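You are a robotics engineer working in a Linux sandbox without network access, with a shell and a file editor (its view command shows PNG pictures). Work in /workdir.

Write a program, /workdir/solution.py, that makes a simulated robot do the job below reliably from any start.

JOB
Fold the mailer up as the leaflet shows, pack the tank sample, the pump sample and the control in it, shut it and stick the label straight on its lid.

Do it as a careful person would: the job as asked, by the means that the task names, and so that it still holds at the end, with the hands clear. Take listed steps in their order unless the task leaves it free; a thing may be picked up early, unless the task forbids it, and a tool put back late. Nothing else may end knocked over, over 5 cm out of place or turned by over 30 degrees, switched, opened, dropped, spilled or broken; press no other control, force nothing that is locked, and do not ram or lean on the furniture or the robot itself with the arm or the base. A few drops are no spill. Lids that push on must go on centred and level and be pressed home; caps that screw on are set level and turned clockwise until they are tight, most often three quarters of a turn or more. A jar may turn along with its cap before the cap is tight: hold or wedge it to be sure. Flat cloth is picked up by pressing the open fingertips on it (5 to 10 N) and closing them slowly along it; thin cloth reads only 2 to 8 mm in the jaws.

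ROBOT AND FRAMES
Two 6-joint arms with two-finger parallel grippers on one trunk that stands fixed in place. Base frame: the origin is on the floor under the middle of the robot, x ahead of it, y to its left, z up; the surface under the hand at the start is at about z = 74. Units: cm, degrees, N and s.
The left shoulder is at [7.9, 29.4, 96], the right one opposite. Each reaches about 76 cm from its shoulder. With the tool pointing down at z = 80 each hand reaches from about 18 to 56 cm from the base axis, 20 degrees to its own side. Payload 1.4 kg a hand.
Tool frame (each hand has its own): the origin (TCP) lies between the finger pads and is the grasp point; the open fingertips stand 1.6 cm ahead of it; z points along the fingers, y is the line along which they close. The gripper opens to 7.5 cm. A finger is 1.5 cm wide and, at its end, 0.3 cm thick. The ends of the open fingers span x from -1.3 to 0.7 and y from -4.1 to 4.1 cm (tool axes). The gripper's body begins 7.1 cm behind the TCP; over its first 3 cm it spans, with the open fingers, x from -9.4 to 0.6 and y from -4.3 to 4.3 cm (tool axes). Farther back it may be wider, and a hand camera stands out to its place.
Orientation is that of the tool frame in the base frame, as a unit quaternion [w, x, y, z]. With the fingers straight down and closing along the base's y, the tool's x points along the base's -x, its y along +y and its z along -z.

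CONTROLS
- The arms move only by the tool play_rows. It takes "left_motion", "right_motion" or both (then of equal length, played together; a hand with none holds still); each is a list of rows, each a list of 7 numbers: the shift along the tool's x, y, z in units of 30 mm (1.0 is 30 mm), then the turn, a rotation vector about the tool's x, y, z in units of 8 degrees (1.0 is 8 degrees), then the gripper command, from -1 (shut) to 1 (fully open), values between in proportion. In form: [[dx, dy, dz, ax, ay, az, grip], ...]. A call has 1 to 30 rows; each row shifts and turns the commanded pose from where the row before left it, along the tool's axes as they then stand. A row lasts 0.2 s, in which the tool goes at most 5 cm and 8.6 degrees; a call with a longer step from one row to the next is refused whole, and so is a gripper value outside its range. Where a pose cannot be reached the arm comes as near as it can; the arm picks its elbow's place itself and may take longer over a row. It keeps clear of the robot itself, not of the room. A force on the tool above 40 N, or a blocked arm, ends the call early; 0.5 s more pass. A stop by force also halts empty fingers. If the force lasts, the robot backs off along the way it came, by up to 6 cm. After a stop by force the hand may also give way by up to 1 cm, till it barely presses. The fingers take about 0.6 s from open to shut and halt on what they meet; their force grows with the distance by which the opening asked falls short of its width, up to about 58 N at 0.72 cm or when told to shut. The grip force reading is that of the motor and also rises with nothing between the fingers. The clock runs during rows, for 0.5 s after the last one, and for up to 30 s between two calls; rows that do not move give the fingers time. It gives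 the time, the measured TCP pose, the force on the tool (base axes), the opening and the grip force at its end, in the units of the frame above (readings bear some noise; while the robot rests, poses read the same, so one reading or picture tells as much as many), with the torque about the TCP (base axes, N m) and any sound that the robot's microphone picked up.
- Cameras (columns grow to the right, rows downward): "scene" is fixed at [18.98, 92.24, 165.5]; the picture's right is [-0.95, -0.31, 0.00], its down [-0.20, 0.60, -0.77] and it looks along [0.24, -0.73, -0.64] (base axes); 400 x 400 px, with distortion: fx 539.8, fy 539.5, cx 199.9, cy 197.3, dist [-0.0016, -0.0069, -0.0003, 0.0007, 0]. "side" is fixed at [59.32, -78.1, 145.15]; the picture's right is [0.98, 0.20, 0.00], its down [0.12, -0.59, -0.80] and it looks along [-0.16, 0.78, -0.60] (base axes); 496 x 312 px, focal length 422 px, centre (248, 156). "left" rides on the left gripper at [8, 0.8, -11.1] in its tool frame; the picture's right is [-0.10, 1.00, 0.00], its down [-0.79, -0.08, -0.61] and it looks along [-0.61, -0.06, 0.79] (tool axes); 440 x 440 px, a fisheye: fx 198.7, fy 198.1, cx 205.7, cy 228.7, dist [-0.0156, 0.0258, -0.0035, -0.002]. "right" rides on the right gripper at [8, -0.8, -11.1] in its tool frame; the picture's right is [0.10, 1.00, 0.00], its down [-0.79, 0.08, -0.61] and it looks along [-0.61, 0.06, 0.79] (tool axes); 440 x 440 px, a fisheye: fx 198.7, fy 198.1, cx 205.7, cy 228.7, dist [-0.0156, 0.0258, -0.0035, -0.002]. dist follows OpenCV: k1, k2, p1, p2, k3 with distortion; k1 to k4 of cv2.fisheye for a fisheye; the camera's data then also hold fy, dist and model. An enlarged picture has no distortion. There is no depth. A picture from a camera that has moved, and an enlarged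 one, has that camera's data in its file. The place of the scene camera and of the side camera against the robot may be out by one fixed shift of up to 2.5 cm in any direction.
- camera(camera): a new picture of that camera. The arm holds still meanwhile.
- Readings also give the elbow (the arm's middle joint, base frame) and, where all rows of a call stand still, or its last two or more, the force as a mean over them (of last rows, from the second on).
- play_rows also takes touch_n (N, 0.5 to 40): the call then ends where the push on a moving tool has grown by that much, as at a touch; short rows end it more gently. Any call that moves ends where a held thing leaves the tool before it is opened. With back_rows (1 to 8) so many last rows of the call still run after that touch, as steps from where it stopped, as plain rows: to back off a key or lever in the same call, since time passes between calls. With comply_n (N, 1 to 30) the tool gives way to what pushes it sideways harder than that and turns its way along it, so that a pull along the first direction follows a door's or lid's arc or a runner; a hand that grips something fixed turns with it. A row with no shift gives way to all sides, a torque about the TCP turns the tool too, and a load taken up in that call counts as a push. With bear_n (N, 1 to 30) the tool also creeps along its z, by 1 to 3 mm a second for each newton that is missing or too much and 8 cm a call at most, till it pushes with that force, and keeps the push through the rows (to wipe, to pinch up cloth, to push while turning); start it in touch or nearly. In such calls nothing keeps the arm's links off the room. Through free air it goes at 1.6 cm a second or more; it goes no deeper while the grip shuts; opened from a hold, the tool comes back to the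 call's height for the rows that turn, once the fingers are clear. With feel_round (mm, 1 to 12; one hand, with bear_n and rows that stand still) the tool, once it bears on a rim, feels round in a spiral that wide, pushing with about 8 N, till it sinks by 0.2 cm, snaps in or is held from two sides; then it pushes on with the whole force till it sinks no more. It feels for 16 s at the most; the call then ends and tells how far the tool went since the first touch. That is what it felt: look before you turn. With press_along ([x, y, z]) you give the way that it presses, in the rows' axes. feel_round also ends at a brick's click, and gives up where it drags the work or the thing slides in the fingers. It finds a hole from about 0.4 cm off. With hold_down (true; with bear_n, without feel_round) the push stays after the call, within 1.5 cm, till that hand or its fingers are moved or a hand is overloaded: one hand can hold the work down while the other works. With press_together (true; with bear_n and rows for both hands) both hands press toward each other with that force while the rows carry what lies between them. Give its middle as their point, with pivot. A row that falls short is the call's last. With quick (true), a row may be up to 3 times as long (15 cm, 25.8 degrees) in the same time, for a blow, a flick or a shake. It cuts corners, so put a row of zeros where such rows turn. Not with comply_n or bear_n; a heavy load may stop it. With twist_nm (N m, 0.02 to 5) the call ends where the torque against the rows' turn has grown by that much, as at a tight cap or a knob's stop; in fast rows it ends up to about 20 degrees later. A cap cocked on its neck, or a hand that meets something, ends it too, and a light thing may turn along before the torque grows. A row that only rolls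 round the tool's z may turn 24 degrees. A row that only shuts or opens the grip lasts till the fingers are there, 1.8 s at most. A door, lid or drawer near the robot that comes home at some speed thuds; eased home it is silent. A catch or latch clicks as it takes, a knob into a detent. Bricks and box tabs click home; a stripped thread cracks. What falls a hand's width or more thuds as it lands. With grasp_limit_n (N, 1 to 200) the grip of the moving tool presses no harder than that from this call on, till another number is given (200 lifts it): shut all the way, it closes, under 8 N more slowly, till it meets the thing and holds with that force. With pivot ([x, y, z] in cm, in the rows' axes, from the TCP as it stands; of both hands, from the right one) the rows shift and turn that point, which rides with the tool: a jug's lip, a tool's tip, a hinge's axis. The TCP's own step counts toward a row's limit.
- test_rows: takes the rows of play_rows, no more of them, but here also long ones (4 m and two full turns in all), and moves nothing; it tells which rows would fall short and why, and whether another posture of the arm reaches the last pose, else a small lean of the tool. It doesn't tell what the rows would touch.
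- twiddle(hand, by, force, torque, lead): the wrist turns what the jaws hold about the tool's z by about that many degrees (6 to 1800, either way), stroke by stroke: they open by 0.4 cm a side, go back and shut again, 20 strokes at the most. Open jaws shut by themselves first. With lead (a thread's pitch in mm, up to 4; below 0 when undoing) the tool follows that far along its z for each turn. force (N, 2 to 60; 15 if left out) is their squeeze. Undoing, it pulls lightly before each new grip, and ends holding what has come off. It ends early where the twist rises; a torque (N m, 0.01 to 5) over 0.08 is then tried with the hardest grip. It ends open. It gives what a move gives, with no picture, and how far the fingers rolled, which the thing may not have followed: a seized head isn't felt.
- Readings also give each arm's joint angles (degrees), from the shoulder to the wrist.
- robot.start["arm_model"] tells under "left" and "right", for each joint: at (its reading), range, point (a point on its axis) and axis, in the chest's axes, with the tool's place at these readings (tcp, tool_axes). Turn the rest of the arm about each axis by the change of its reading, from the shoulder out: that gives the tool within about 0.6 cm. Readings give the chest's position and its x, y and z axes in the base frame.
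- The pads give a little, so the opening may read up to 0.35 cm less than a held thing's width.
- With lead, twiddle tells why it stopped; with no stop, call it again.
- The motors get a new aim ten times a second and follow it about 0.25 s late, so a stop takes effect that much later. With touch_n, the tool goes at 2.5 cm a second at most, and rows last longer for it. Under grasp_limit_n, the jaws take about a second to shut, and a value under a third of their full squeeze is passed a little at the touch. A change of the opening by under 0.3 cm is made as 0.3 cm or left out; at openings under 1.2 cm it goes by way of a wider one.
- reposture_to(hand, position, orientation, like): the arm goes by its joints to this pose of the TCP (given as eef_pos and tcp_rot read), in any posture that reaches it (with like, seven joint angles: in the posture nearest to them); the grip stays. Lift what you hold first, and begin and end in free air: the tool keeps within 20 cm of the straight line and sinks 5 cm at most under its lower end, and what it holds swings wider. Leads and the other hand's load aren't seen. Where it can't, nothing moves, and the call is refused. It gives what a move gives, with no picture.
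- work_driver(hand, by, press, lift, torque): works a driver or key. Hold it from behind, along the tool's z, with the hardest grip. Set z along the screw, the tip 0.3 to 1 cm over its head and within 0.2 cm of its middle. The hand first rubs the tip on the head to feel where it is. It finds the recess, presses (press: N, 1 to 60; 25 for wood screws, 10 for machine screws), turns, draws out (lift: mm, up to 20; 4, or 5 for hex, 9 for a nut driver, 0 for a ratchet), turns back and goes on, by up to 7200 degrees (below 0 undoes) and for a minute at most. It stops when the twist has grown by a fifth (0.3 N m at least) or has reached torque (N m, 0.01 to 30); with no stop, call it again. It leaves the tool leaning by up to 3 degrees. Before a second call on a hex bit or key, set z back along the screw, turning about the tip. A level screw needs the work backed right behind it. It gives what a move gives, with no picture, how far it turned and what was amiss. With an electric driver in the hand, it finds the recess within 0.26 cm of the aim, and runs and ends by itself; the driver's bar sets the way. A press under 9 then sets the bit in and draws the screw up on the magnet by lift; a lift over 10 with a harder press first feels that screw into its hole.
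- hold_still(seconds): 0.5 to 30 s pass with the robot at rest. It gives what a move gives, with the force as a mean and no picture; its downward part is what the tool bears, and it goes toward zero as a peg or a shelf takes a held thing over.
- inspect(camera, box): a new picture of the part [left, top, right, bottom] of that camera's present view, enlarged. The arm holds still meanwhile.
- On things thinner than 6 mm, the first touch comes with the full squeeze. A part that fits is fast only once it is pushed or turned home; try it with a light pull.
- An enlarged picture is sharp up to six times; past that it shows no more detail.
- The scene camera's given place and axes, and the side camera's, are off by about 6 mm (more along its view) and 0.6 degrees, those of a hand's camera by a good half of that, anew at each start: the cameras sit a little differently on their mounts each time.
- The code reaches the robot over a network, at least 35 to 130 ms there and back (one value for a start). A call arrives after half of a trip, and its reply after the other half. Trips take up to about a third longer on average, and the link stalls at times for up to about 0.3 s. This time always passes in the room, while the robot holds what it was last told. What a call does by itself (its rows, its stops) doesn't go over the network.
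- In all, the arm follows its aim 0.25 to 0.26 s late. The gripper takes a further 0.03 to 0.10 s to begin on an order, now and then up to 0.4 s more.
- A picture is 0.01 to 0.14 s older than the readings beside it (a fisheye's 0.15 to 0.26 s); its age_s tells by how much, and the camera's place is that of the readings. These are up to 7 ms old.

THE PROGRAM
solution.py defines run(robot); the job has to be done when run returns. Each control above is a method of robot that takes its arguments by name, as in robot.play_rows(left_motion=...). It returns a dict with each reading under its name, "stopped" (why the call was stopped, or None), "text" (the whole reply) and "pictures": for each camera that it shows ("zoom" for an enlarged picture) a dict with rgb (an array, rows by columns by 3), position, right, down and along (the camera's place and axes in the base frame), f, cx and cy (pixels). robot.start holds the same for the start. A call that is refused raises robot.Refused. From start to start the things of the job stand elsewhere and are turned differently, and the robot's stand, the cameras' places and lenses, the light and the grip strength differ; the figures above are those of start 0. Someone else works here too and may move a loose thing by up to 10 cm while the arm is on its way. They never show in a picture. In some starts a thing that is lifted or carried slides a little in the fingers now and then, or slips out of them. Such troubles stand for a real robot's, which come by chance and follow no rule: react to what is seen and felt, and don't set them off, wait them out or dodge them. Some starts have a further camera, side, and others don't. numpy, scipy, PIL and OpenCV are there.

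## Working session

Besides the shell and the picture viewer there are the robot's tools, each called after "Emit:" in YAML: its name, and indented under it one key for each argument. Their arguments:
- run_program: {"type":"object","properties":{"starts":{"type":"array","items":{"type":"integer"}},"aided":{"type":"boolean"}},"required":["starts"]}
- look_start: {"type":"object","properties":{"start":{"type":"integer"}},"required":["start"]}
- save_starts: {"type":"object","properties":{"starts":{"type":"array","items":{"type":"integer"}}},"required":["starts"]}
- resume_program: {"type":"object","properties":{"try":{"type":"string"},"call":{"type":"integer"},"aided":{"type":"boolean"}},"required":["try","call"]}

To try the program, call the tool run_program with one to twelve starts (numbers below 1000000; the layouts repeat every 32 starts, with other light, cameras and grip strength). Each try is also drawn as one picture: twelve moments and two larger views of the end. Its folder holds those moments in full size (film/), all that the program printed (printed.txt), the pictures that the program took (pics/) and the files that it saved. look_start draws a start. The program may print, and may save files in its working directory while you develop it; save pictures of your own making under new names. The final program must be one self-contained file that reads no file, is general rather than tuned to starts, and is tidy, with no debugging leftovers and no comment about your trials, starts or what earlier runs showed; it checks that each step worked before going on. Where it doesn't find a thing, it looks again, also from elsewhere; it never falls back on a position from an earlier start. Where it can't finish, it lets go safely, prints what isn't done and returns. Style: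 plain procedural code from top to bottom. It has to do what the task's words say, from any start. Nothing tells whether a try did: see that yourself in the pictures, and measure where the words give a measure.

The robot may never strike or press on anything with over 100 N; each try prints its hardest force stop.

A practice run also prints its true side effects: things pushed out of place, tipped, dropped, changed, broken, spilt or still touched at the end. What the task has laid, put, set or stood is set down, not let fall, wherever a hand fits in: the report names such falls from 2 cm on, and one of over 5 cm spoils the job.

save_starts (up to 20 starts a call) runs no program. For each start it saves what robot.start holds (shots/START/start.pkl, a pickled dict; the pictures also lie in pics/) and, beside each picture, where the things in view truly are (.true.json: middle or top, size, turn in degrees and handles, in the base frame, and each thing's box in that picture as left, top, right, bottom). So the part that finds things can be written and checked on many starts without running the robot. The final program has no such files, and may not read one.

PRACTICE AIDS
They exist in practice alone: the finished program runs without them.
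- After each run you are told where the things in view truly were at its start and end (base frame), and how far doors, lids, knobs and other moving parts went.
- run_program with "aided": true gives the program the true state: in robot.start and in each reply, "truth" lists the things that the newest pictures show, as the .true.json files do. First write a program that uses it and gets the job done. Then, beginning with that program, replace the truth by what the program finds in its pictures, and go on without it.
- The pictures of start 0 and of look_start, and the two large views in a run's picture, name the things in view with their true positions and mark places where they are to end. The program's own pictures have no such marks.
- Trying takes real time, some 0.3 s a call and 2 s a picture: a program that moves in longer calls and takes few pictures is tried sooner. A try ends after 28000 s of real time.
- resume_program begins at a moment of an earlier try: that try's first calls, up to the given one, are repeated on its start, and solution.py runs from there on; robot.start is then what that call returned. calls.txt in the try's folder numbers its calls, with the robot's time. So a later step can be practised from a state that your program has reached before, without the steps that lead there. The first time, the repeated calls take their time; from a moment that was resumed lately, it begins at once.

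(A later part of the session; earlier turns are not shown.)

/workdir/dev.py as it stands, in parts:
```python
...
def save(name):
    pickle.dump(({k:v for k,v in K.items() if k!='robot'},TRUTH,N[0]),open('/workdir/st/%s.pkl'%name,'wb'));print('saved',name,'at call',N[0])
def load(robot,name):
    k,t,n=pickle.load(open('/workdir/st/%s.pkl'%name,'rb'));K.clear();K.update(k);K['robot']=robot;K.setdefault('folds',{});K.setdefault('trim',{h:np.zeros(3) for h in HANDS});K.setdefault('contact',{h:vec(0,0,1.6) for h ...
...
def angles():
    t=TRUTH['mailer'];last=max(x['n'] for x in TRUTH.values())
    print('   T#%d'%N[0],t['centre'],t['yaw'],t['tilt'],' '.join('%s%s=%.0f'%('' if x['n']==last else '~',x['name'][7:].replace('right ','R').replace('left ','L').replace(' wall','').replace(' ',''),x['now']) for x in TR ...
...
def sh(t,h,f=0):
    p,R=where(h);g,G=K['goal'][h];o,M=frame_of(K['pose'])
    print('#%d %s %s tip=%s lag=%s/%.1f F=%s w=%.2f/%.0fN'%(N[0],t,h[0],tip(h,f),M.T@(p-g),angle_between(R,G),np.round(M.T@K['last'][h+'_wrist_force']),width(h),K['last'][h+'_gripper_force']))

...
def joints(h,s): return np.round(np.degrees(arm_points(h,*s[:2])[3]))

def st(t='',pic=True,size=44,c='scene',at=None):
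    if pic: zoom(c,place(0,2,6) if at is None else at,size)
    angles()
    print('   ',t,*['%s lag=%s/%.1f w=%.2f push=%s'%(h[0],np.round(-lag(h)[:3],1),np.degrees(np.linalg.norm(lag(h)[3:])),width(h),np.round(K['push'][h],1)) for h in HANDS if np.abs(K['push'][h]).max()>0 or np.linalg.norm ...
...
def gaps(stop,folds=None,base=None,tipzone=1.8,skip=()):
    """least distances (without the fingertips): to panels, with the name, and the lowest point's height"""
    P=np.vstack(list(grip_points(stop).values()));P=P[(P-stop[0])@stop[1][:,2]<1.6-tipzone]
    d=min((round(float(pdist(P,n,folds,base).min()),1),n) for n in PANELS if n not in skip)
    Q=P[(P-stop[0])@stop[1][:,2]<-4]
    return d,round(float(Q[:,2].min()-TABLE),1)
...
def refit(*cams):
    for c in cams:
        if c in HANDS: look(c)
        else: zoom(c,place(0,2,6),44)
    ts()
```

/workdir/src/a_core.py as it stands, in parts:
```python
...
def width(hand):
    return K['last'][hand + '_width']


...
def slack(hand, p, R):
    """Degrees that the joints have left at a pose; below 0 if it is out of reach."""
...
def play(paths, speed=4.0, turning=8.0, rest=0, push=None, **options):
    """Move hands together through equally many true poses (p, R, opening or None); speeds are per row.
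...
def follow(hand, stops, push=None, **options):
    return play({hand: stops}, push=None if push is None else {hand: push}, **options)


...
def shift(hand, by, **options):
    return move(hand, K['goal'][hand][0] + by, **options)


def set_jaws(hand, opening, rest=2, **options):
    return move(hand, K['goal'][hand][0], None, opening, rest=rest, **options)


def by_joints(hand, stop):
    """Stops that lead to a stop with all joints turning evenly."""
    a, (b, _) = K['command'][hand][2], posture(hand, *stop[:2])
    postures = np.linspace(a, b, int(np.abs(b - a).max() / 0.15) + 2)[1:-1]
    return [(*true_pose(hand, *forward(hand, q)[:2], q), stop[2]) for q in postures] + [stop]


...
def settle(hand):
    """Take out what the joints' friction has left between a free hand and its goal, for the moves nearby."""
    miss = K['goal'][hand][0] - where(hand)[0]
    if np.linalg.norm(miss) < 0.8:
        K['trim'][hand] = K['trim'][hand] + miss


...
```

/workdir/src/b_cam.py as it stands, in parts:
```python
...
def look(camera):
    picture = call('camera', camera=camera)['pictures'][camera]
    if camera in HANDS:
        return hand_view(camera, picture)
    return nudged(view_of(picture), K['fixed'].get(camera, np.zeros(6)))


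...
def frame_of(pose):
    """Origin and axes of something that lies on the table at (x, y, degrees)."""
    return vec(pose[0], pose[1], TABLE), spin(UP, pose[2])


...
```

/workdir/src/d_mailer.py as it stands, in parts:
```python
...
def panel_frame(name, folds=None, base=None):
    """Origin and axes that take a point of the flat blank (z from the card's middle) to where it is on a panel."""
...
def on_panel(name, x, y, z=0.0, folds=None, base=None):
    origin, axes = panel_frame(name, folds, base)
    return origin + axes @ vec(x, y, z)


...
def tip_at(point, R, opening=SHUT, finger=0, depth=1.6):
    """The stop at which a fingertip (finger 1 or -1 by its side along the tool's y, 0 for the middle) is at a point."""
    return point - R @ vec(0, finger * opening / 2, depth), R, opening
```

Emit:
resume_program:
  try: "063_start29"
  call: 75
  aided: true

```text
start 29: the program crashed; ended at 155 s after 17 calls; force stops 0; side effects: lab box left roll is still touched; lab box left inner is still touched; picture: runs/067_start29/film.png
truly, at the start (base frame, cm): mailer middle [39.6, -6.9, 74.1], turned -90.0 degrees; tank sample middle [58.1, 24.5, 75.7], turned -67.0 degrees; mailer inside top [40.0, -6.9, 74.3], turned -90.0 degrees; pump sample middle [47.1, 17.0, 75.7], turned -46.0 degrees; control middle [58.3, 9.7, 75.7], turned 124.0 degrees; label middle [48.1, -35.8, 81.5], turned -74.0 degrees; mailer right outer wall middle [39.6, -18.6, 74.1], turned to -0.0 degrees (shut 90.0, open 0.0); mailer right front ear middle [31.7, -17.6, 74.1], turned to -0.0 degrees (shut 90.0, open 0.0); mailer right wall top middle [39.6, -21.9, 74.1], turned to -0.0 degrees (shut 90.0, open 0.0); red lead middle [38.4, 56.0, 74.2];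 mailer right inner wall middle [39.6, -25.0, 74.1], turned to -0.0 degrees (shut 90.0, open 0.0); white lead middle [38.4, 44.0, 74.2]; mailer front wall middle [31.6, -6.9, 74.1], turned to 0.0 degrees (shut 90.0, open 0.0); mailer right back ear middle [47.5, -17.6, 74.1], turned to 0.0 degrees (shut 90.0, open 0.0); mailer back wall middle [47.7, -6.9, 74.1], turned to -0.0 degrees (shut 90.0, open 0.0); red plug middle [50.4, 53.8, 74.6], turned -90.0 degrees
truly, at the end (base frame, cm): mailer middle [29.7, 3.4, 74.2], turned -120.0 degrees; tank sample middle [58.1, 24.5, 75.7], turned -67.0 degrees; mailer inside top [30.1, 3.2, 74.3], turned -120.0 degrees; pump sample middle [48.2, 17.9, 75.7], turned -57.0 degrees; control middle [55.6, 16.6, 75.7], turned 64.0 degrees; label middle [48.1, -35.8, 81.5], turned -74.0 degrees; mailer left inner wall middle [38.8, 19.1, 74.1], turned to 0.8 degrees (shut 90.0, open 0.0); mailer left wall top middle [37.2, 16.4, 74.1], turned to -0.7 degrees (shut 90.0, open 0.0); mailer left outer wall middle [35.6, 13.5, 74.2], turned to -0.0 degrees (shut 90.0, open 0.0); mailer left front ear middle [29.2, 16.0, 76.4], turned to 0.0 degrees (shut 90.0, open 0.0); mailer left back ear middle [40.0, 9.8, 76.9], turned to -1.4 degrees (shut 90.0, open 0.0); mailer right front ear middle [18.5, -2.6, 76.4], turned to -0.8 degrees (shut 90.0, open 0.0); mailer right wall top middle [22.3, -9.6, 74.2], turned to 0.8 degrees (shut 90.0, open 0.0); mailer right inner wall middle [20.7, -12.4, 74.2], turned to 0.9 degrees (shut 90.0, open 0.0); mailer right lid wing middle [31.0, -8.7, 84.8], turned to 1.1 degrees (shut 90.0, open 0.0); mailer right outer wall middle [23.9, -6.8, 74.1], turned to -0.0 degrees (shut 90.0, open 0.0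)
truly, parts that move: mailer right outer wall turns from 90 (shut) to 0 (open) degrees: -0 at the start, -0 to 0.2 on the way, -0 at the end; mailer right front ear turns from 90 (shut) to 0 (open) degrees: -0 at the start, -0.8 to -0 on the way, -0.8 at the end; mailer right wall top turns from 90 (shut) to 0 (open) degrees: -0 at the start, -0 to 0.8 on the way, 0.8 at the end; mailer right inner wall turns from 90 (shut) to 0 (open) degrees: -0 at the start, -0 to 0.9 on the way, 0.9 at the end; mailer front wall turns from 90 (shut) to 0 (open) degrees: 0 at the start, 0 to 0 on the way, 0 at the end; mailer right back ear turns from 90 (shut) to 0 (open) degrees: 0 at the start, -7.6 to 0 on the way, -1 at the end; mailer back wall turns from 90 (shut) to 0 (open) degrees: -0 at the start, -0 to 141.2 on the way, 87.9 at the end; mailer left back ear turns from 90 (shut) to 0 (open) degrees: -0.1 at the start, -7.7 to -0.1 on the way, -1.4 at the end
   T#80 [33.8, 0.4, 74.1] -99.0 0 ~Rwalltop=12 ~Rinner=1 ~front=55 Rbackear=-1 back=96 Lbackear=-1 ~lid=-1 Rlidwing=1 Llidwing=1
   T#85 [33.0, 1.6, 74.2] -107.0 0 ~Rwalltop=12 ~Rinner=1 ~front=55 Rbackear=-1 back=107 Lbackear=-1 ~lid=1 Rlidwing=1 Llidwing=-2
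   T#88 [30.8, 2.9, 74.2] -116.0 0 ~Rwalltop=12 ~Rinner=1 ~front=55 Rbackear=-1 back=113 Lbackear=-1 lid=2 ~Rlidwing=1 Llidwing=-5
   ! 92 right hand out of reach, approached as far as the arm can: row 8 (row 8: the arm would meet the robot's body; short by 0.7 cm and 0.0 degrees)
Traceback (most recent call last):
  File "solution.py", line 5, in run
    press_walls();refit('right');save('walls')
    ~~~~~~~~~~~^^
  File "/workdir/src/e_fold.py", line 198, in press_walls
    assert follow('right', [(place(20, 0, 12), R, SHUT), (p + way(8, -3, 6), R, SHUT), (p + way(0, -2, 1), R, SHUT)]);refit('right')
           ~~~~~~^^^^^^^^^^^^^^^^^^^^^^^^^^^^^^^^^^^^^^^^^^^^^^^^^^^^^^^^^^^^^^^^^^^^^^^^^^^^^^^^^^^^^^^^^^^^^^^^^^^^
AssertionError
```

```bash
cd /workdir; cat > solution.py <<'E'
import sys; sys.path.insert(0,'/workdir')
from dev import *
def run(robot):
    load(robot,'over');print(K['pose'],K['goal']['left'][0]-back_grip(138,frame_of(K['pose']))[0])
    def s(t): look('right');sh(t,'right');sh(t,'left');angles()
    R = upright_tool('right', 25, -5)
    p = crease_stop('back', 136, R)[0]
    assert follow('right', by_joints('right', (p + way(18, 0, 14), R, SHUT)) + [(p + way(3, 0, 12), R, SHUT), (p + 2 * UP, R, SHUT)],rest=2);s('above')
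    bear_on('right', 'back', R, 139, 8, 24, 2);s('8N')
    base = frame_of(K['pose'])
    bear_on('right', 'back', R, 145, 16, 20, 2);s('16N')
    follow('left',[back_grip(142, base)],push=0,rest=2);s('fork142')
    follow('left',[back_grip(142, base,1.2)],push=0,rest=3);s('open')
    follow('left', [back_grip(142, base, 1.2, 2)], speed=1,rest=2);s('out2')
    follow('left', [back_grip(142, base, 1.2, 8)], speed=2);s('out8')
E

```

```text
(no output)
```

Emit:
resume_program:
  try: "063_start29"
  call: 75
  aided: true

```text
start 29: the program ran to its end; ended at 135 s after 14 calls; force stops 0; side effects: lab box back is still touched; picture: runs/068_start29/film.png
truly, at the start (base frame, cm): mailer middle [39.6, -6.9, 74.1], turned -90.0 degrees; tank sample middle [58.1, 24.5, 75.7], turned -67.0 degrees; mailer inside top [40.0, -6.9, 74.3], turned -90.0 degrees; pump sample middle [47.1, 17.0, 75.7], turned -46.0 degrees; control middle [58.3, 9.7, 75.7], turned 124.0 degrees; label middle [48.1, -35.8, 81.5], turned -74.0 degrees; mailer right outer wall middle [39.6, -18.6, 74.1], turned to -0.0 degrees (shut 90.0, open 0.0); mailer right front ear middle [31.7, -17.6, 74.1], turned to -0.0 degrees (shut 90.0, open 0.0); mailer right wall top middle [39.6, -21.9, 74.1], turned to -0.0 degrees (shut 90.0, open 0.0); red lead middle [38.4, 56.0, 74.2]; mailer right inner wall middle [39.6, -25.0, 74.1], turned to -0.0 degrees (shut 90.0, open 0.0); white lead middle [38.4, 44.0, 74.2]; mailer front wall middle [31.6, -6.9, 74.1], turned to 0.0 degrees (shut 90.0, open 0.0); mailer right back ear middle [47.5, -17.6, 74.1], turned to 0.0 degrees (shut 90.0, open 0.0); mailer back wall middle [47.7, -6.9, 74.1], turned to -0.0 degrees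 (shut 90.0, open 0.0); red plug middle [50.4, 53.8, 74.6], turned -90.0 degrees
truly, at the end (base frame, cm): mailer middle [39.6, -2.8, 74.1], turned -90.0 degrees; tank sample middle [58.1, 24.5, 75.7], turned -67.0 degrees; mailer inside top [40.0, -2.8, 74.3], turned -90.0 degrees; pump sample middle [48.2, 17.9, 75.7], turned -57.0 degrees; control middle [55.6, 16.6, 75.7], turned 64.0 degrees; label middle [48.1, -35.8, 81.5], turned -74.0 degrees; mailer back wall middle [42.4, -2.8, 75.9], turned to 143.9 degrees (shut 90.0, open 0.0); mailer left wall top middle [39.6, 12.1, 74.2], turned to 0.3 degrees (shut 90.0, open 0.0); mailer left inner wall middle [39.6, 15.3, 74.3], turned to 0.1 degrees (shut 90.0, open 0.0); mailer left outer wall middle [39.6, 8.9, 74.2], turned to 0.6 degrees (shut 90.0, open 0.0); mailer left lid wing middle [36.0, 7.0, 80.6], turned to -1.0 degrees (shut 90.0, open 0.0); mailer lid middle [36.0, -2.9, 80.5], turned to -0.2 degrees (shut 90.0, open 0.0); mailer left back ear middle [42.9, 7.8, 76.3], turned to -15.6 degrees (shut 90.0, open 0.0); mailer right back ear middle [42.9, -13.5, 76.3], turned to -15.6 degrees (shut 90.0, open 0.0); mailer left front ear middle [32.8, 7.9, 76.4], turned to 0.0 degrees (shut 90.0, open 0.0); mailer right lid wing middle [36.0, -12.7, 80.5], turned to 1.2 degrees (shut 90.0, open 0.0)
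truly, parts that move: mailer right outer wall turns from 90 (shut) to 0 (open) degrees: -0 at the start, -0 to -0 on the way, -0 at the end; mailer right front ear turns from 90 (shut) to 0 (open) degrees: -0 at the start, -0.8 to -0 on the way, -0.8 at the end; mailer right wall top turns from 90 (shut) to 0 (open) degrees: -0 at the start, -0 to -0 on the way, -0 at the end; mailer right inner wall turns from 90 (shut) to 0 (open) degrees: -0 at the start, -0 to -0 on the way, -0 at the end; mailer front wall turns from 90 (shut) to 0 (open) degrees: 0 at the start, 0 to 0 on the way, 0 at the end; mailer right back ear turns from 90 (shut) to 0 (open) degrees: 0 at the start, -15.6 to 0 on the way, -15.6 at the end; mailer back wall turns from 90 (shut) to 0 (open) degrees: -0 at the start, -0 to 143.9 on the way, 143.9 at the end; mailer left back ear turns from 90 (shut) to 0 (open) degrees: -0.1 at the start, -15.6 to -0.1 on the way, -15.6 at the end
[39.9 -2.98 -90.17] [1.07 0.98 0]
#77 above r tip=[1.87 2.28 6.18] lag=[-0.13 0.22 0.55]/0.4 F=[0 0 1] w=0.00/37N
#77 above l tip=[-8.52 2.69 2.59] lag=[0.23 -0.45 -0.31]/1.7 F=[-1 2 6] w=0.23/50N
   T#77 [40.8, -2.8, 74.1] -90.0 0 ~Rwalltop=12 ~Rinner=1 ~front=55 Rbackear=-2 back=136 Rlidwing=1 Llidwing=1
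#79 8N r tip=[2.03 1.42 3.75] lag=[0.02 -0.41 0.29]/1.5 F=[2 1 11] w=0.00/38N
#79 8N l tip=[-8.52 2.67 2.57] lag=[0.23 -0.47 -0.33]/1.6 F=[-1 1 5] w=0.23/50N
   T#79 [40.8, -2.8, 74.1] -90.0 0 ~Rwalltop=12 ~Rinner=1 ~front=55 Rbackear=-2 back=136 Rlidwing=1
#81 16N r tip=[1.81 1.61 2.88] lag=[-0.2 0.08 -0.22]/0.9 F=[3 3 20] w=0.00/37N
#81 16N l tip=[-8.53 2.67 2.56] lag=[0.22 -0.47 -0.34]/1.6 F=[-1 2 5] w=0.23/50N
   T#81 [40.8, -2.8, 74.1] -90.0 0 ~Rwalltop=12 ~Rinner=1 ~front=55 Rbackear=-2 back=136 Rlidwing=1
#83 fork142 r tip=[1.78 1.5 2.66] lag=[-0.22 -0.03 -0.45]/1.1 F=[2 4 18] w=0.00/38N
#83 fork142 l tip=[-8.45 2.07 2.6] lag=[-0.65 0.15 -0.06]/2.0 F=[-6 1 4] w=0.26/51N
   T#83 [40.5, -2.8, 74.1] -88.0 0 ~Rwalltop=12 ~Rinner=1 ~front=55 Rbackear=-3 back=137 Lbackear=-2 Rlidwing=1 Llidwing=1
#85 open r tip=[1.79 1.35 2.49] lag=[-0.22 -0.17 -0.61]/1.3 F=[1 4 18] w=0.00/37N
#85 open l tip=[-8.41 2.09 2.66] lag=[-0.61 0.17 -0.01]/1.0 F=[-4 0 2] w=1.25/0N
   T#85 [40.5, -2.8, 74.1] -88.0 0 ~Rwalltop=12 ~Rinner=1 ~front=55 Rbackear=-10 back=142 Lbackear=-10 lid=-2 Rlidwing=1 Llidwing=-4
#87 out2 r tip=[1.86 0.92 2.14] lag=[-0.15 -0.57 -0.97]/2.1 F=[2 3 16] w=0.00/37N
#87 out2 l tip=[-9.44 1.1 3.11] lag=[0.11 -0.07 -0.13]/0.5 F=[1 -1 -1] w=1.25/0N
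   T#87 [39.6, -2.8, 74.1] -90.0 0 ~Rwalltop=12 ~Rinner=1 ~front=55 Rbackear=-11 back=142 Lbackear=-11 Rlidwing=1 Llidwing=-1
#89 out8 r tip=[1.85 0.9 2.06] lag=[-0.16 -0.59 -1.04]/2.2 F=[1 3 16] w=0.00/37N
#89 out8 l tip=[-14.71 -0.93 4.96] lag=[0.14 0.12 -0.03]/0.2 F=[3 0 -6] w=1.25/0N
   T#89 [39.6, -2.8, 74.1] -90.0 0 ~Rwalltop=12 ~Rinner=1 ~front=55 Rbackear=-15 back=144 Lbackear=-15 Rlidwing=1 Llidwing=-1
```

```bash
cd /workdir; python3 - <<'E'
s=open('src/e_fold.py').read()
a=s.index('def crease_stop(');b=s.index('def pin_side(')
s=s[:a]+s[b:]
a=s.index('def press_walls(');b=s.index('# Points on the lower part')
s=s[:a]+s[b:]
a=s.index('def stand_back_wall(')
s=s[:a]+'''def wall_stop(hand, wall, fold):
    """The stop at which a shut fingertip lies on the outside of the front or the back wall."""
    if wall == 'front':
        x, y, R = 2.0, -9.8, upright_tool(hand, 25, np.interp(fold, (50, 90), (28, 10)))
    else:
        x, y, R = 6.3, 9.8, upright_tool(hand, np.interp(fold, (100, 135), (55, 22)), np.interp(fold, (80, 135), (-32, -5)))
    return tip_at(on_panel(wall, ACROSS[hand] * x, y, -0.38, {wall: fold}), R)


def push_wall(hand, wall, most):
    """Push the front or the back wall inward from outside. Pressed right down, it stands when it has sprung back."""
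    side, outward = ACROSS[hand], way(0, 1 if wall == 'back' else -1, 0)
    start = K['folds'][wall] - 12
    p, R, _ = wall_stop(hand, wall, start)
    beside = (p + way(side * 9, 0, 5 if wall == 'back' else 7) + 1.5 * outward, R, SHUT)
    assert follow(hand, by_joints(hand, beside) + [(p + outward + way(side * 2, 0, 1), R, SHUT)])
    for a, b in ((start, 75), (75, 110), (110, 135)):
        if max(a, start) < min(b, most):
            stops = [wall_stop(hand, wall, fold) for fold in np.linspace(max(a, start), min(b, most), 5)]
            follow(hand, stops, speed=1, turning=6, push=(4 if most > 110 else 1) * (cos(b) * UP - sin(b) * outward), rest=2 * (most < 110))
    if most > 135:
        for fold, force, slant, rest in ((143, 10, 33, 0), (150, 17, 28, 0), (most, 23, 24, 24)):
            follow(hand, [wall_stop(hand, wall, fold)], speed=0.6, push=-force * (sin(slant) * outward + cos(slant) * UP), rest=rest)
        look(hand);sh('pressed',hand);angles()
        follow(hand, [wall_stop(hand, wall, 140)], speed=1, push=-2 * outward - 3 * UP)
    else:
        look(hand);sh('pushed',hand);angles()
    p, R, _ = wall_stop(hand, wall, 72)
    follow(hand, [wall_stop(hand, wall, fold) for fold in (130, 115, 100, 90, 82, 72) if fold < most], speed=1, turning=6, push=0)
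    follow(hand, [(p + way(side * 9, 0, 5 if wall == 'back' else 7) + outward, R, SHUT)])
'''
s=s.replace('''turning=6, rest=1)


# Points''','''turning=6, rest=20)
    follow('left', [back_grip(fold, frame_of(site)) for fold in (120, 100, 85)], push=0, turning=6)
    follow('left', [back_grip(82, frame_of(site), 4), back_grip(82, frame_of(site), 4, 8)])


# Points''')
open('src/e_fold.py','w').write(s)
E
tail -75 src/e_fold.py | head -12
cat > t.py <<'E'
from dev import *
load(None,'over')
K['pose']=vec(41.5,0,-90);K['folds']={'front':55,'back':80};base=frame_of(K['pose'])
for h in HANDS:
  side=ACROSS[h]
  for f in(62,68,80,90,100,115,135,155):
    t=wall_stop(h,'back',f)
    print(h[0],f,gaps(t,{'back':f},skip=('back',)),round(slack(h,*t[:2])),joints(h,t))
E
python3 t.py
cat > solution.py <<'E'
import sys; sys.path.insert(0,'/workdir')
from dev import *
def run(robot):
    load(robot,'over');site=vec(41,-2,-90)
    follow('left', [back_grip(138, frame_of(site))],rest=20)
    follow('left', [back_grip(fold, frame_of(site)) for fold in (120, 100, 85)], push=0, turning=6)
    follow('left', [back_grip(82, frame_of(site), 4), back_grip(82, frame_of(site), 4, 8)]);refit('left')
    pin_side('left');refit('right');save('pinned')
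    push_wall('right','back',156);refit('right')
    fold_ear('right','back');refit('right');save('ear1')
    push_wall('right','front',154);refit('right');save('walls')
E

```

```text
    together(lerp(tipped, nearly, 5) + lerp(nearly, down, 2), speed=2, turning=6, rest=1)
    K['pose'] = site
    p, R, _ = both(*down)[0]
    follow('right', [(p, R, 3), (p - 6 * R[:, 2], R, 3), (p - 6 * R[:, 2] + way(14, 0, 3), R, 3)])
    assert follow('left', [back_grip(fold, frame_of(site)) for fold in (95, 115, 130, 138)], push=5 * way(0, -0.5, -1), turning=6, rest=20)
    follow('left', [back_grip(fold, frame_of(site)) for fold in (120, 100, 85)], push=0, turning=6)
    follow('left', [back_grip(82, frame_of(site), 4), back_grip(82, frame_of(site), 4, 8)])


# Points on the lower part of the shut fingers, in the tool frame.
SHUT_FINGERS = np.array([(x, y * side, 1.6 - up) for up in np.arange(0, 4.1, 0.25) for side in (1, -1)
                         for x, y in ((0.65, 0.2 + 0.186 * up + 0.24 * max(up - 2.85, 0)), (-0.55 - 0.86 * up, 0.2 + 0.07 * up))])
l 62 ((0.0, 'left wing'), 4.4) 9 [13 78 33 79 34 -69]
l 68 ((0.0, 'left wing'), 4.6) 8 [14 77 34 80 34 -68]
l 80 ((0.0, 'left wing'), 5.0) -5 [14 89 9 88 34 -70]
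l 90 ((0.0, 'left wing'), 4.9) 14 [14 71 45 74 33 -69]
l 100 ((0.0, 'left wing'), 4.7) 23 [14 62 63 59 33 -68]
l 115 ((0.6, 'left wing'), 7.8) 34 [19 55 70 54 47 -67]
l 135 ((1.1, 'lid'), 8.6) 40 [27 49 78 48 68 -62]
l 155 ((1.6, 'left wing'), 7.4) 44 [28 48 83 44 68 -62]
r 62 ((0.0, 'lid'), 4.4) 0 [14 86 16 88 34 -68]
r 68 ((0.0, 'right wing'), 4.6) -31 [14 94 2 88 33 -68]
r 80 ((0.0, 'right wing'), 5.0) 12 [15 74 39 76 33 -67]
r 90 ((0.0, 'right wing'), 4.9) 23 [15 63 59 60 33 -66]
r 100 ((0.0, 'right wing'), 4.7) 24 [15 56 73 47 34 -64]
r 115 ((0.6, 'lid'), 7.7) 38 [20 49 79 44 48 -63]
r 135 ((1.1, 'lid'), 8.6) 49 [29 44 86 39 68 -58]
r 155 ((1.6, 'lid'), 7.4) 53 [30 43 90 35 68 -58]
```

```bash
cd /workdir; python3 - <<'E'
s=open('src/e_fold.py').read()
a=s.index("    if wall == 'front':\n        x, y, R = 2.0");b=s.index('def push_wall(')
s=s[:a]+'''    if wall == 'front':
        return tip_at(on_panel(wall, ACROSS[hand] * 2.0, -9.8, -0.38, {wall: fold}), upright_tool(hand, 25, np.interp(fold, (50, 90), (28, 10))))
    R = side_tool(hand, np.interp(fold, (95, 120, 138), (65, 45, 22)), np.interp(fold, (70, 95, 135), (-16, -7, 3)))
    return tip_at(on_panel(wall, ACROSS[hand] * 6.6, 9.7, -0.25 - 0.65 * sin(fold), {wall: fold}), R)


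'''+s[b:]
open('src/e_fold.py','w').write(s)
E
python3 t.py
```

```text
l 62 ((0.0, 'left wing'), 2.2) 10 [9 89 25 78 25 -11]
l 68 ((0.0, 'left wing'), 2.5) 9 [9 89 25 79 25 -12]
l 80 ((0.3, 'left wing'), 3.2) 0 [9 93 14 83 24 -7]
l 90 ((0.5, 'left back ear'), 3.7) 14 [9 74 52 56 24 0]
l 100 ((0.4, 'left back ear'), 4.7) 19 [9 66 67 43 29 7]
l 115 ((0.6, 'left back ear'), 6.8) 31 [12 56 79 35 41 14]
l 135 ((1.2, 'left wing'), 8.1) 51 [20 48 84 37 66 21]
l 155 ((1.6, 'lid'), 7.1) 53 [22 48 86 35 70 22]
r 62 ((0.0, 'right wing'), 2.2) -6 [10 97 8 87 25 -11]
r 68 ((0.0, 'right wing'), 2.5) 10 [10 89 24 78 25 -10]
r 80 ((0.3, 'right wing'), 3.2) 14 [10 77 46 61 24 -4]
r 90 ((0.5, 'right back ear'), 3.7) 14 [10 68 65 43 24 4]
r 100 ((0.4, 'right back ear'), 4.7) 19 [10 61 77 32 29 11]
r 115 ((0.6, 'right back ear'), 6.8) 32 [13 51 87 25 42 18]
r 135 ((1.2, 'right wing'), 8.1) 57 [21 44 91 27 67 25]
r 155 ((1.6, 'lid'), 7.1) 61 [23 44 93 26 71 26]
```

Emit:
resume_program:
  try: "063_start29"
  call: 75
  aided: true

```text
start 29: the program crashed; ended at 139 s after 9 calls; force stops 0; side effects: lab label feed is still touched; lab box left inner is still touched; picture: runs/069_start29/film.png
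truly, at the start (base frame, cm): mailer middle [39.6, -6.9, 74.1], turned -90.0 degrees; tank sample middle [58.1, 24.5, 75.7], turned -67.0 degrees; mailer inside top [40.0, -6.9, 74.3], turned -90.0 degrees; pump sample middle [47.1, 17.0, 75.7], turned -46.0 degrees; control middle [58.3, 9.7, 75.7], turned 124.0 degrees; label middle [48.1, -35.8, 81.5], turned -74.0 degrees; mailer right outer wall middle [39.6, -18.6, 74.1], turned to -0.0 degrees (shut 90.0, open 0.0); mailer right front ear middle [31.7, -17.6, 74.1], turned to -0.0 degrees (shut 90.0, open 0.0); mailer right wall top middle [39.6, -21.9, 74.1], turned to -0.0 degrees (shut 90.0, open 0.0); red lead middle [38.4, 56.0, 74.2]; mailer right inner wall middle [39.6, -25.0, 74.1], turned to -0.0 degrees (shut 90.0, open 0.0); white lead middle [38.4, 44.0, 74.2]; mailer front wall middle [31.6, -6.9, 74.1], turned to 0.0 degrees (shut 90.0, open 0.0); mailer right back ear middle [47.5, -17.6, 74.1], turned to 0.0 degrees (shut 90.0, open 0.0); mailer back wall middle [47.7, -6.9, 74.1], turned to -0.0 degrees (shut 90.0, open 0.0); red plug middle [50.4, 53.8, 74.6], turned -90.0 degrees
truly, at the end (base frame, cm): mailer middle [41.7, -2.8, 74.2], turned -90.0 degrees; tank sample middle [58.1, 24.5, 75.7], turned -67.0 degrees; mailer inside top [42.1, -2.8, 74.3], turned -90.0 degrees; pump sample middle [48.2, 17.9, 75.7], turned -57.0 degrees; control middle [55.6, 16.6, 75.7], turned 64.0 degrees; label middle [48.1, -35.8, 81.5], turned -74.0 degrees; mailer left inner wall middle [41.6, 15.3, 74.1], turned to 0.3 degrees (shut 90.0, open 0.0); mailer left wall top middle [41.6, 12.2, 74.1], turned to -0.3 degrees (shut 90.0, open 0.0); mailer left outer wall middle [41.6, 8.9, 74.2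], turned to -0.1 degrees (shut 90.0, open 0.0); mailer right lid wing middle [49.5, -12.6, 84.6], turned to 1.2 degrees (shut 90.0, open 0.0); mailer right back ear middle [47.6, -13.5, 76.8], turned to -1.4 degrees (shut 90.0, open 0.0); mailer left back ear middle [47.5, 8.0, 76.8], turned to -0.2 degrees (shut 90.0, open 0.0); mailer left front ear middle [34.9, 7.9, 76.4], turned to 0.0 degrees (shut 90.0, open 0.0); mailer right inner wall middle [41.8, -20.9, 74.4], turned to 1.2 degrees (shut 90.0, open 0.0); mailer right wall top middle [41.8, -17.8, 74.2], turned to 1.1 degrees (shut 90.0, open 0.0); mailer right outer wall middle [41.7, -14.6, 74.2], turned to 0.7 degrees (shut 90.0, open 0.0)
truly, parts that move: mailer right outer wall turns from 90 (shut) to 0 (open) degrees: -0 at the start, -0 to 0.7 on the way, 0.7 at the end; mailer right front ear turns from 90 (shut) to 0 (open) degrees: -0 at the start, -0.8 to -0 on the way, -0.8 at the end; mailer right wall top turns from 90 (shut) to 0 (open) degrees: -0 at the start, -0 to 1.2 on the way, 1.1 at the end; mailer right inner wall turns from 90 (shut) to 0 (open) degrees: -0 at the start, -0 to 1.2 on the way, 1.2 at the end; mailer front wall turns from 90 (shut) to 0 (open) degrees: 0 at the start, 0 to 0 on the way, 0 at the end; mailer right back ear turns from 90 (shut) to 0 (open) degrees: 0 at the start, -1.4 to 0 on the way, -1.4 at the end; mailer back wall turns from 90 (shut) to 0 (open) degrees: -0 at the start, -0 to 135.9 on the way, 84.6 at the end; mailer left back ear turns from 90 (shut) to 0 (open) degrees: -0.1 at the start, -0.2 to -0.1 on the way, -0.2 at the end
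   T#79 [41.7, -2.8, 74.1] -90.0 0 Rwalltop=1 Rinner=1 ~front=55 ~Rbackear=1 ~back=85 ~Rlidwing=1
   T#83 [41.7, -2.8, 74.2] -90.0 0 Rwalltop=1 Rinner=1 ~front=55 ~Rbackear=1 ~back=85 ~Rlidwing=1
saved pinned at call 83
   ! 84 right hand out of reach, approached as far as the arm can: row 16 (row 16: joint 4 at its end (1 is at the shoulder); short by 0.5 cm and 5.0 degrees)
Traceback (most recent call last):
  File "solution.py", line 9, in run
    push_wall('right','back',156);refit('right')
    ~~~~~~~~~^^^^^^^^^^^^^^^^^^^^
  File "/workdir/src/e_fold.py", line 217, in push_wall
    assert follow(hand, by_joints(hand, beside) + [(p + outward + way(side * 2, 0, 1), R, SHUT)])
           ~~~~~~^^^^^^^^^^^^^^^^^^^^^^^^^^^^^^^^^^^^^^^^^^^^^^^^^^^^^^^^^^^^^^^^^^^^^^^^^^^^^^^^
AssertionError
```

```bash
cd /workdir; python3 - <<'E'
s=open('src/e_fold.py').read()
a=s.index('def pin_side(');b=s.index('# Points on the lower part')
s=s[:a]+'''def raise_walls(site):
    """Tip the blank up by its front wall, take the back wall from the side, and fold both walls well over."""
    def both(x, yaw, front, pitch, back, roll, height, opening=0, out=0):
        base = aloft(site + (x, 0, yaw), height, roll, pitch)
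        return holding('right', base, front), back_grip(back, base, opening, out)

    def together(steps, **options):
        stops = [both(*step) for step in steps]
        assert play({'right': [s[0] for s in stops], 'left': [s[1] for s in stops]}, **options)

    take_wall('right', 5, 20, K['folds']['front'] + 8)
    tipped, creased = (-3, 28, 68, 0, 0, 25, 5.5), (-2, 15, 142, 46, 12, 14, 4)
    nearly, down = (0, 0, 92, 0, 55, 6, 1.4), (0, 0, 88, 0, 76, 0, 0)
    assert follow('right', [holding('right', None, 68)] + [both(-3, 28, 68, 0, 0, roll, 13 * sin(roll))[0] for roll in (0, 8, 16, 25)], speed=2, turning=5, rest=1)
    settle('right')
    shift('right', 0)
    K['pose'] = site + (-1, 0, 10);st('rolled')
    p, R, _ = both(*tipped, 5, 7)[1]
    assert follow('left', by_joints('left', (p + 10 * UP, R, 5)) + [(p, R, 5)])
    together([(*tipped, 5, 0)], speed=2)
    together([(*tipped, 0, 0)], rest=2);st('clamped',False)
    assert width('left') > 0.1
    together(lerp(tipped, creased, 6), speed=2, turning=6, rest=DWELL);look('right');st('creased',False)
    together(lerp(creased, nearly, 4) + lerp(nearly, down, 2), speed=2, turning=6, rest=1)
    K['pose'], base = site, frame_of(site)
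    p, R, _ = both(*down)[0]
    follow('right', [(p, R, 3), (p, R, 3), (p - 6 * R[:, 2], R, 3), (p - 6 * R[:, 2] + way(14, 0, 3), R, 3)])
    assert follow('left', [back_grip(fold, base) for fold in (95, 115, 130, 140)], push=5 * way(0, -0.5, -1), turning=6, rest=DWELL);look('right');st('over',False)
    follow('left', [back_grip(fold, base) for fold in (120, 100, 88)], push=0, turning=6)
    follow('left', [back_grip(88, base, 4), back_grip(88, base, 4), back_grip(88, base, 4, 8)])


'''+s[b:]
a=s.index('def wall_stop(')
s=s[:a]+'''def stand_back_wall():
    """Nudge the back wall upright from behind, and let it go gently."""
    def stop(fold, out=0.0):
        p, R, _ = back_grip(fold, frame_of(K['pose']), SHUT, out)
        return p + 0.4 * panel_frame('back', {'back': fold})[1] @ vec(0, 0, -1), R, SHUT

    start = max(K['folds']['back'] - 8, 62)
    p, R, _ = stop(start, 8)
    assert follow('left', by_joints('left', (p + 5 * UP, R, SHUT)) + [(p, R, SHUT), stop(start)])
    follow('left', [stop(fold) for fold in np.linspace(start, 98, 5)[1:]], speed=0.8, turning=5, rest=5);look('left');st('stood',False)
    follow('left', [stop(fold) for fold in (92, 86, 80, 74)], speed=0.2)
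    follow('left', [stop(74, 8)])


def raise_side(hand):
    """Roll the mailer, get a finger under the side's flat strip and fold it up."""
    other = OTHER[hand]

    def together(steps, **options):
        assert play({hand: [side_stop(hand, *step) for step in steps], other: [holding(other, rolled(hand, step[0]), 87) for step in steps]}, **options)

    p, R, _ = side_stop(hand, 15, 0, 0, 7.5, 0, 65, SHUT, 2.0)
    assert follow(hand, by_joints(hand, (p + 7 * UP, R, SHUT)))
    follow(other, [holding(other, rolled(hand, roll), 87) for roll in (5, 10, 15)], push=-1 * UP, turning=5, speed=1, rest=1)
    under, touch = (15, 0, 0, 3.2, 0, 65, SHUT, 2.0), (12, 20, 15, 3.2, 0, 62, SHUT, 0.2)
    half, level, up = (4, 55, 15, 3.3, 0, 55, SHUT, 0.2), (0, 70, 15, 3.5, 0, 55, SHUT, 0.2), (0, 90, 25, 3.5, 0, 55, SHUT, 0.2)
    follow(hand, [(p, R, SHUT)], speed=2);look(hand);st('lifted',False)
    follow(hand, [side_stop(hand, *under)], speed=2)
    together(lerp(under, touch, 2) + lerp(touch, half, 3) + [level], speed=1.5)
    shift(other, 0, push=-12 * UP)
    follow(hand, [side_stop(hand, *step) for step in lerp(level, up, 3)], speed=1, push=3 * way(-ACROSS[hand], 0, 0), rest=10);look(hand);st('raised',False)
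    follow(hand, [side_stop(hand, 0, fold, 10, 3.5, 0, 55, SHUT, 0.2) for fold in (75, 60, 45, 35)], speed=1.5, push=0)
    p, R, _ = side_stop(hand, 0, 35, 10, 4, 0, 55, 5, 1.2)
    follow(hand, [(p - 3 * R[:, 2], R, SHUT)])
    set_jaws(hand, 5);look(hand);st('rest',False)


def roll_over(hand):
    """Stand the side wall up, turn its inner half over with the upper finger and squeeze the two halves together."""
    side = ACROSS[hand]
    follow(hand, [side_stop(hand, 0, fold, 10, 4, 0, 55, 5, 0.2) for fold in np.linspace(35, 88, 5)], speed=1.5, push=2 * way(-side, 0, 0))
    for a, b in (((10, 55), (50, 52)), ((50, 52), (90, 45))):
        follow(hand, [side_stop(hand, 0, 90, over, 4, 0, lean, 5.4, 0.1) for over, lean in lerp(a, b, 3)], speed=1,
               push=5 * way(-side * cos(b[0]), 0, -sin(b[0])), rest=1);look(hand);st(str(b),False)
    for a, b in ((90, 125), (125, 155), (155, 180)):
        follow(hand, [side_stop(hand, 0, 90, over, 4, 3.8) for over in np.linspace(a, b, 4)[1:]], speed=1, turning=4,
               push=-(3 + 4 * sin(b)) * UP, rest=1);look(hand);st(str(b),False)


def hold_front(hand):
    p, R, _ = wall_grip(hand, 6 * ACROSS[hand], 87, 30, 3.5, 13)
    assert follow(hand, by_joints(hand, (p, R, 3.5)))
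    take_wall(hand, 6 * ACROSS[hand], 30, K['folds']['front'])
    assert width(hand) > 0.1
    follow(hand, [holding(hand, None, 87)], push=-12 * UP)


def let_go(hand):
    shift(hand, 0, push=0)
    set_jaws(hand, 3)
    shift(hand, -8 * K['goal'][hand][1][:, 2])
    shift(hand, way(ACROSS[hand] * 8, 0, 2))
'''
s=s.replace("# ---------------------------------------------------------------- folding\n","""# ---------------------------------------------------------------- folding

# Rows for which a crease is kept folded, so that it takes its set.
DWELL = 24


def lerp(a, b, count):
    return [tuple(np.add(a, np.subtract(b, a) * k / count)) for k in range(1, count + 1)]

""")
s=s.replace("rest=20 * (b == most)","rest=DWELL * (b == most)")
open('src/e_fold.py','w').write(s)
E
cat > solution.py <<'E'
import sys; sys.path.insert(0,'/workdir')
from dev import *
def run(robot):
    load(robot,'pried');refit('right')
    raise_walls(vec(41.5,-2,-90));refit('left','scene');save('walls')
    hold_front('left');refit('left')
    fold_ear('right','back',150);refit('right')
    fold_ear('right','front',150);refit('right');save('earsR')
E

```

```text
(no output)
```

Emit:
resume_program:
  try: "030_start29"
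  call: 58
  aided: true

```text
start 29: the program crashed; ended at 106 s after 10 calls; force stops 0; side effects: lab box front is still touched; picture: runs/070_start29/film.png
truly, at the start (base frame, cm): mailer middle [39.6, -6.9, 74.1], turned -90.0 degrees; tank sample middle [58.1, 24.5, 75.7], turned -67.0 degrees; mailer inside top [40.0, -6.9, 74.3], turned -90.0 degrees; pump sample middle [47.1, 17.0, 75.7], turned -46.0 degrees; control middle [58.3, 9.7, 75.7], turned 124.0 degrees; label middle [48.1, -35.8, 81.5], turned -74.0 degrees; mailer right outer wall middle [39.6, -18.6, 74.1], turned to -0.0 degrees (shut 90.0, open 0.0); mailer right front ear middle [31.7, -17.6, 74.1], turned to -0.0 degrees (shut 90.0, open 0.0); mailer right wall top middle [39.6, -21.9, 74.1], turned to -0.0 degrees (shut 90.0, open 0.0); red lead middle [38.4, 56.0, 74.2]; mailer right inner wall middle [39.6, -25.0, 74.1], turned to -0.0 degrees (shut 90.0, open 0.0); white lead middle [38.4, 44.0, 74.2]; mailer front wall middle [31.6, -6.9, 74.1], turned to 0.0 degrees (shut 90.0, open 0.0); mailer right back ear middle [47.5, -17.6, 74.1], turned to 0.0 degrees (shut 90.0, open 0.0); mailer back wall middle [47.7, -6.9, 74.1], turned to -0.0 degrees (shut 90.0, open 0.0); red plug middle [50.4, 53.8, 74.6], turned -90.0 degrees
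truly, at the end (base frame, cm): mailer middle [40.2, -2.4, 78.0], turned -65.0 degrees; tank sample middle [58.1, 24.5, 75.7], turned -67.0 degrees; mailer inside top [40.6, -2.2, 78.1], turned -65.0 degrees; pump sample middle [46.6, 17.2, 75.7], turned -45.0 degrees; control middle [56.1, 16.4, 75.7], turned 72.0 degrees; label middle [48.1, -35.8, 81.5], turned -74.0 degrees; mailer left back ear middle [42.9, 10.5, 80.4], turned to -1.2 degrees (shut 90.0, open 0.0); mailer front wall middle [34.9, -5.7, 80.8], turned to 66.1 degrees (shut 90.0, open 0.0); mailer right front ear middle [39.3, -15.0, 77.9], turned to -0.0 degrees (shut 90.0, open 0.0); mailer left lid wing middle [50.6, 13.1, 79.9], turned to -0.2 degrees (shut 90.0, open 0.0); mailer left outer wall middle [35.4, 7.9, 81.1], turned to -0.0 degrees (shut 90.0, open 0.0); mailer right outer wall middle [45.0, -12.7, 75.1], turned to 2.6 degrees (shut 90.0, open 0.0); mailer left wall top middle [34.1, 10.7, 82.0], turned to -0.1 degrees (shut 90.0, open 0.0); mailer back wall middle [47.5, 1.1, 77.7], turned to -0.6 degrees (shut 90.0, open 0.0); mailer left inner wall middle [32.8, 13.5, 82.8], turned to -0.0 degrees (shut 90.0, open 0.0); mailer right wall top middle [46.4, -15.5, 74.4], turned to 7.1 degrees (shut 90.0, open 0.0)
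truly, parts that move: mailer right outer wall turns from 90 (shut) to 0 (open) degrees: -0 at the start, -0 to 2.6 on the way, 2.6 at the end; mailer right front ear turns from 90 (shut) to 0 (open) degrees: -0 at the start, -0 to 0.1 on the way, -0 at the end; mailer right wall top turns from 90 (shut) to 0 (open) degrees: -0 at the start, -0.1 to 7.2 on the way, 7.1 at the end; mailer right inner wall turns from 90 (shut) to 0 (open) degrees: -0 at the start, -0 to 6.3 on the way, 6.3 at the end; mailer front wall turns from 90 (shut) to 0 (open) degrees: 0 at the start, 0 to 66.1 on the way, 66.1 at the end; mailer right back ear turns from 90 (shut) to 0 (open) degrees: 0 at the start, 0 to 1.4 on the way, 1.4 at the end; mailer back wall turns from 90 (shut) to 0 (open) degrees: -0 at the start, -0.6 to 0.4 on the way, -0.6 at the end; mailer left front ear turns from 90 (shut) to 0 (open) degrees: 0 at the start, 0 to 0 on the way, 0 at the end
   T#59 [42.6, -6.8, 74.2] -90.0 0 front=51
   T#65 [40.2, -2.0, 78.3] -64.0 16 Router=3 Rwalltop=7 Rinner=6 front=65 Rbackear=1
    rolled r lag=[0.3 0 0]/1.6 w=0.23 push=[0 0 0 0 0 0]
   T#68 [40.2, -2.4, 78.0] -65.0 15 Router=3 Rwalltop=7 ~Rinner=6 front=66 ~Rbackear=1 Lbackear=-1
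    clamped l lag=[0.2 0.4 0]/0.3 w=0.00 push=[0 0 0 0 0 0] r lag=[0.2 -0.2 -0.2]/2.0 w=0.23 push=[0 0 0 0 0 0]
Traceback (most recent call last):
  File "solution.py", line 5, in run
    raise_walls(vec(41.5,-2,-90));refit('left','scene');save('walls')
    ~~~~~~~~~~~^^^^^^^^^^^^^^^^^^
  File "/workdir/src/e_fold.py", line 155, in raise_walls
    assert width('left') > 0.1
           ^^^^^^^^^^^^^^^^^^^
AssertionError
```

```bash
cd /workdir; python3 - <<'E'
s=open('src/e_fold.py').read()
s=s.replace("""[both(-3, 28, 68, 0, 0, roll, 13 * sin(roll))[0] for roll in (0, 8, 16, 25)], speed=2, turning=5, rest=1)""","""[both(-3, 28, 68, 0, 0, roll, height)[0] for roll, height in ((0, 0.5), (2, 2), (12, 4.3), (25, 6.4))], speed=1.5, turning=4, rest=1)""")
s=s.replace("(-3, 28, 68, 0, 0, 25, 5.5), (-2, 15, 142, 46, 12, 14, 4)","(-3, 28, 68, 0, 0, 25, 6.4), (-2, 15, 142, 46, 12, 14, 4.6)")
open('src/e_fold.py','w').write(s)
E
```

```text
(no output)
```

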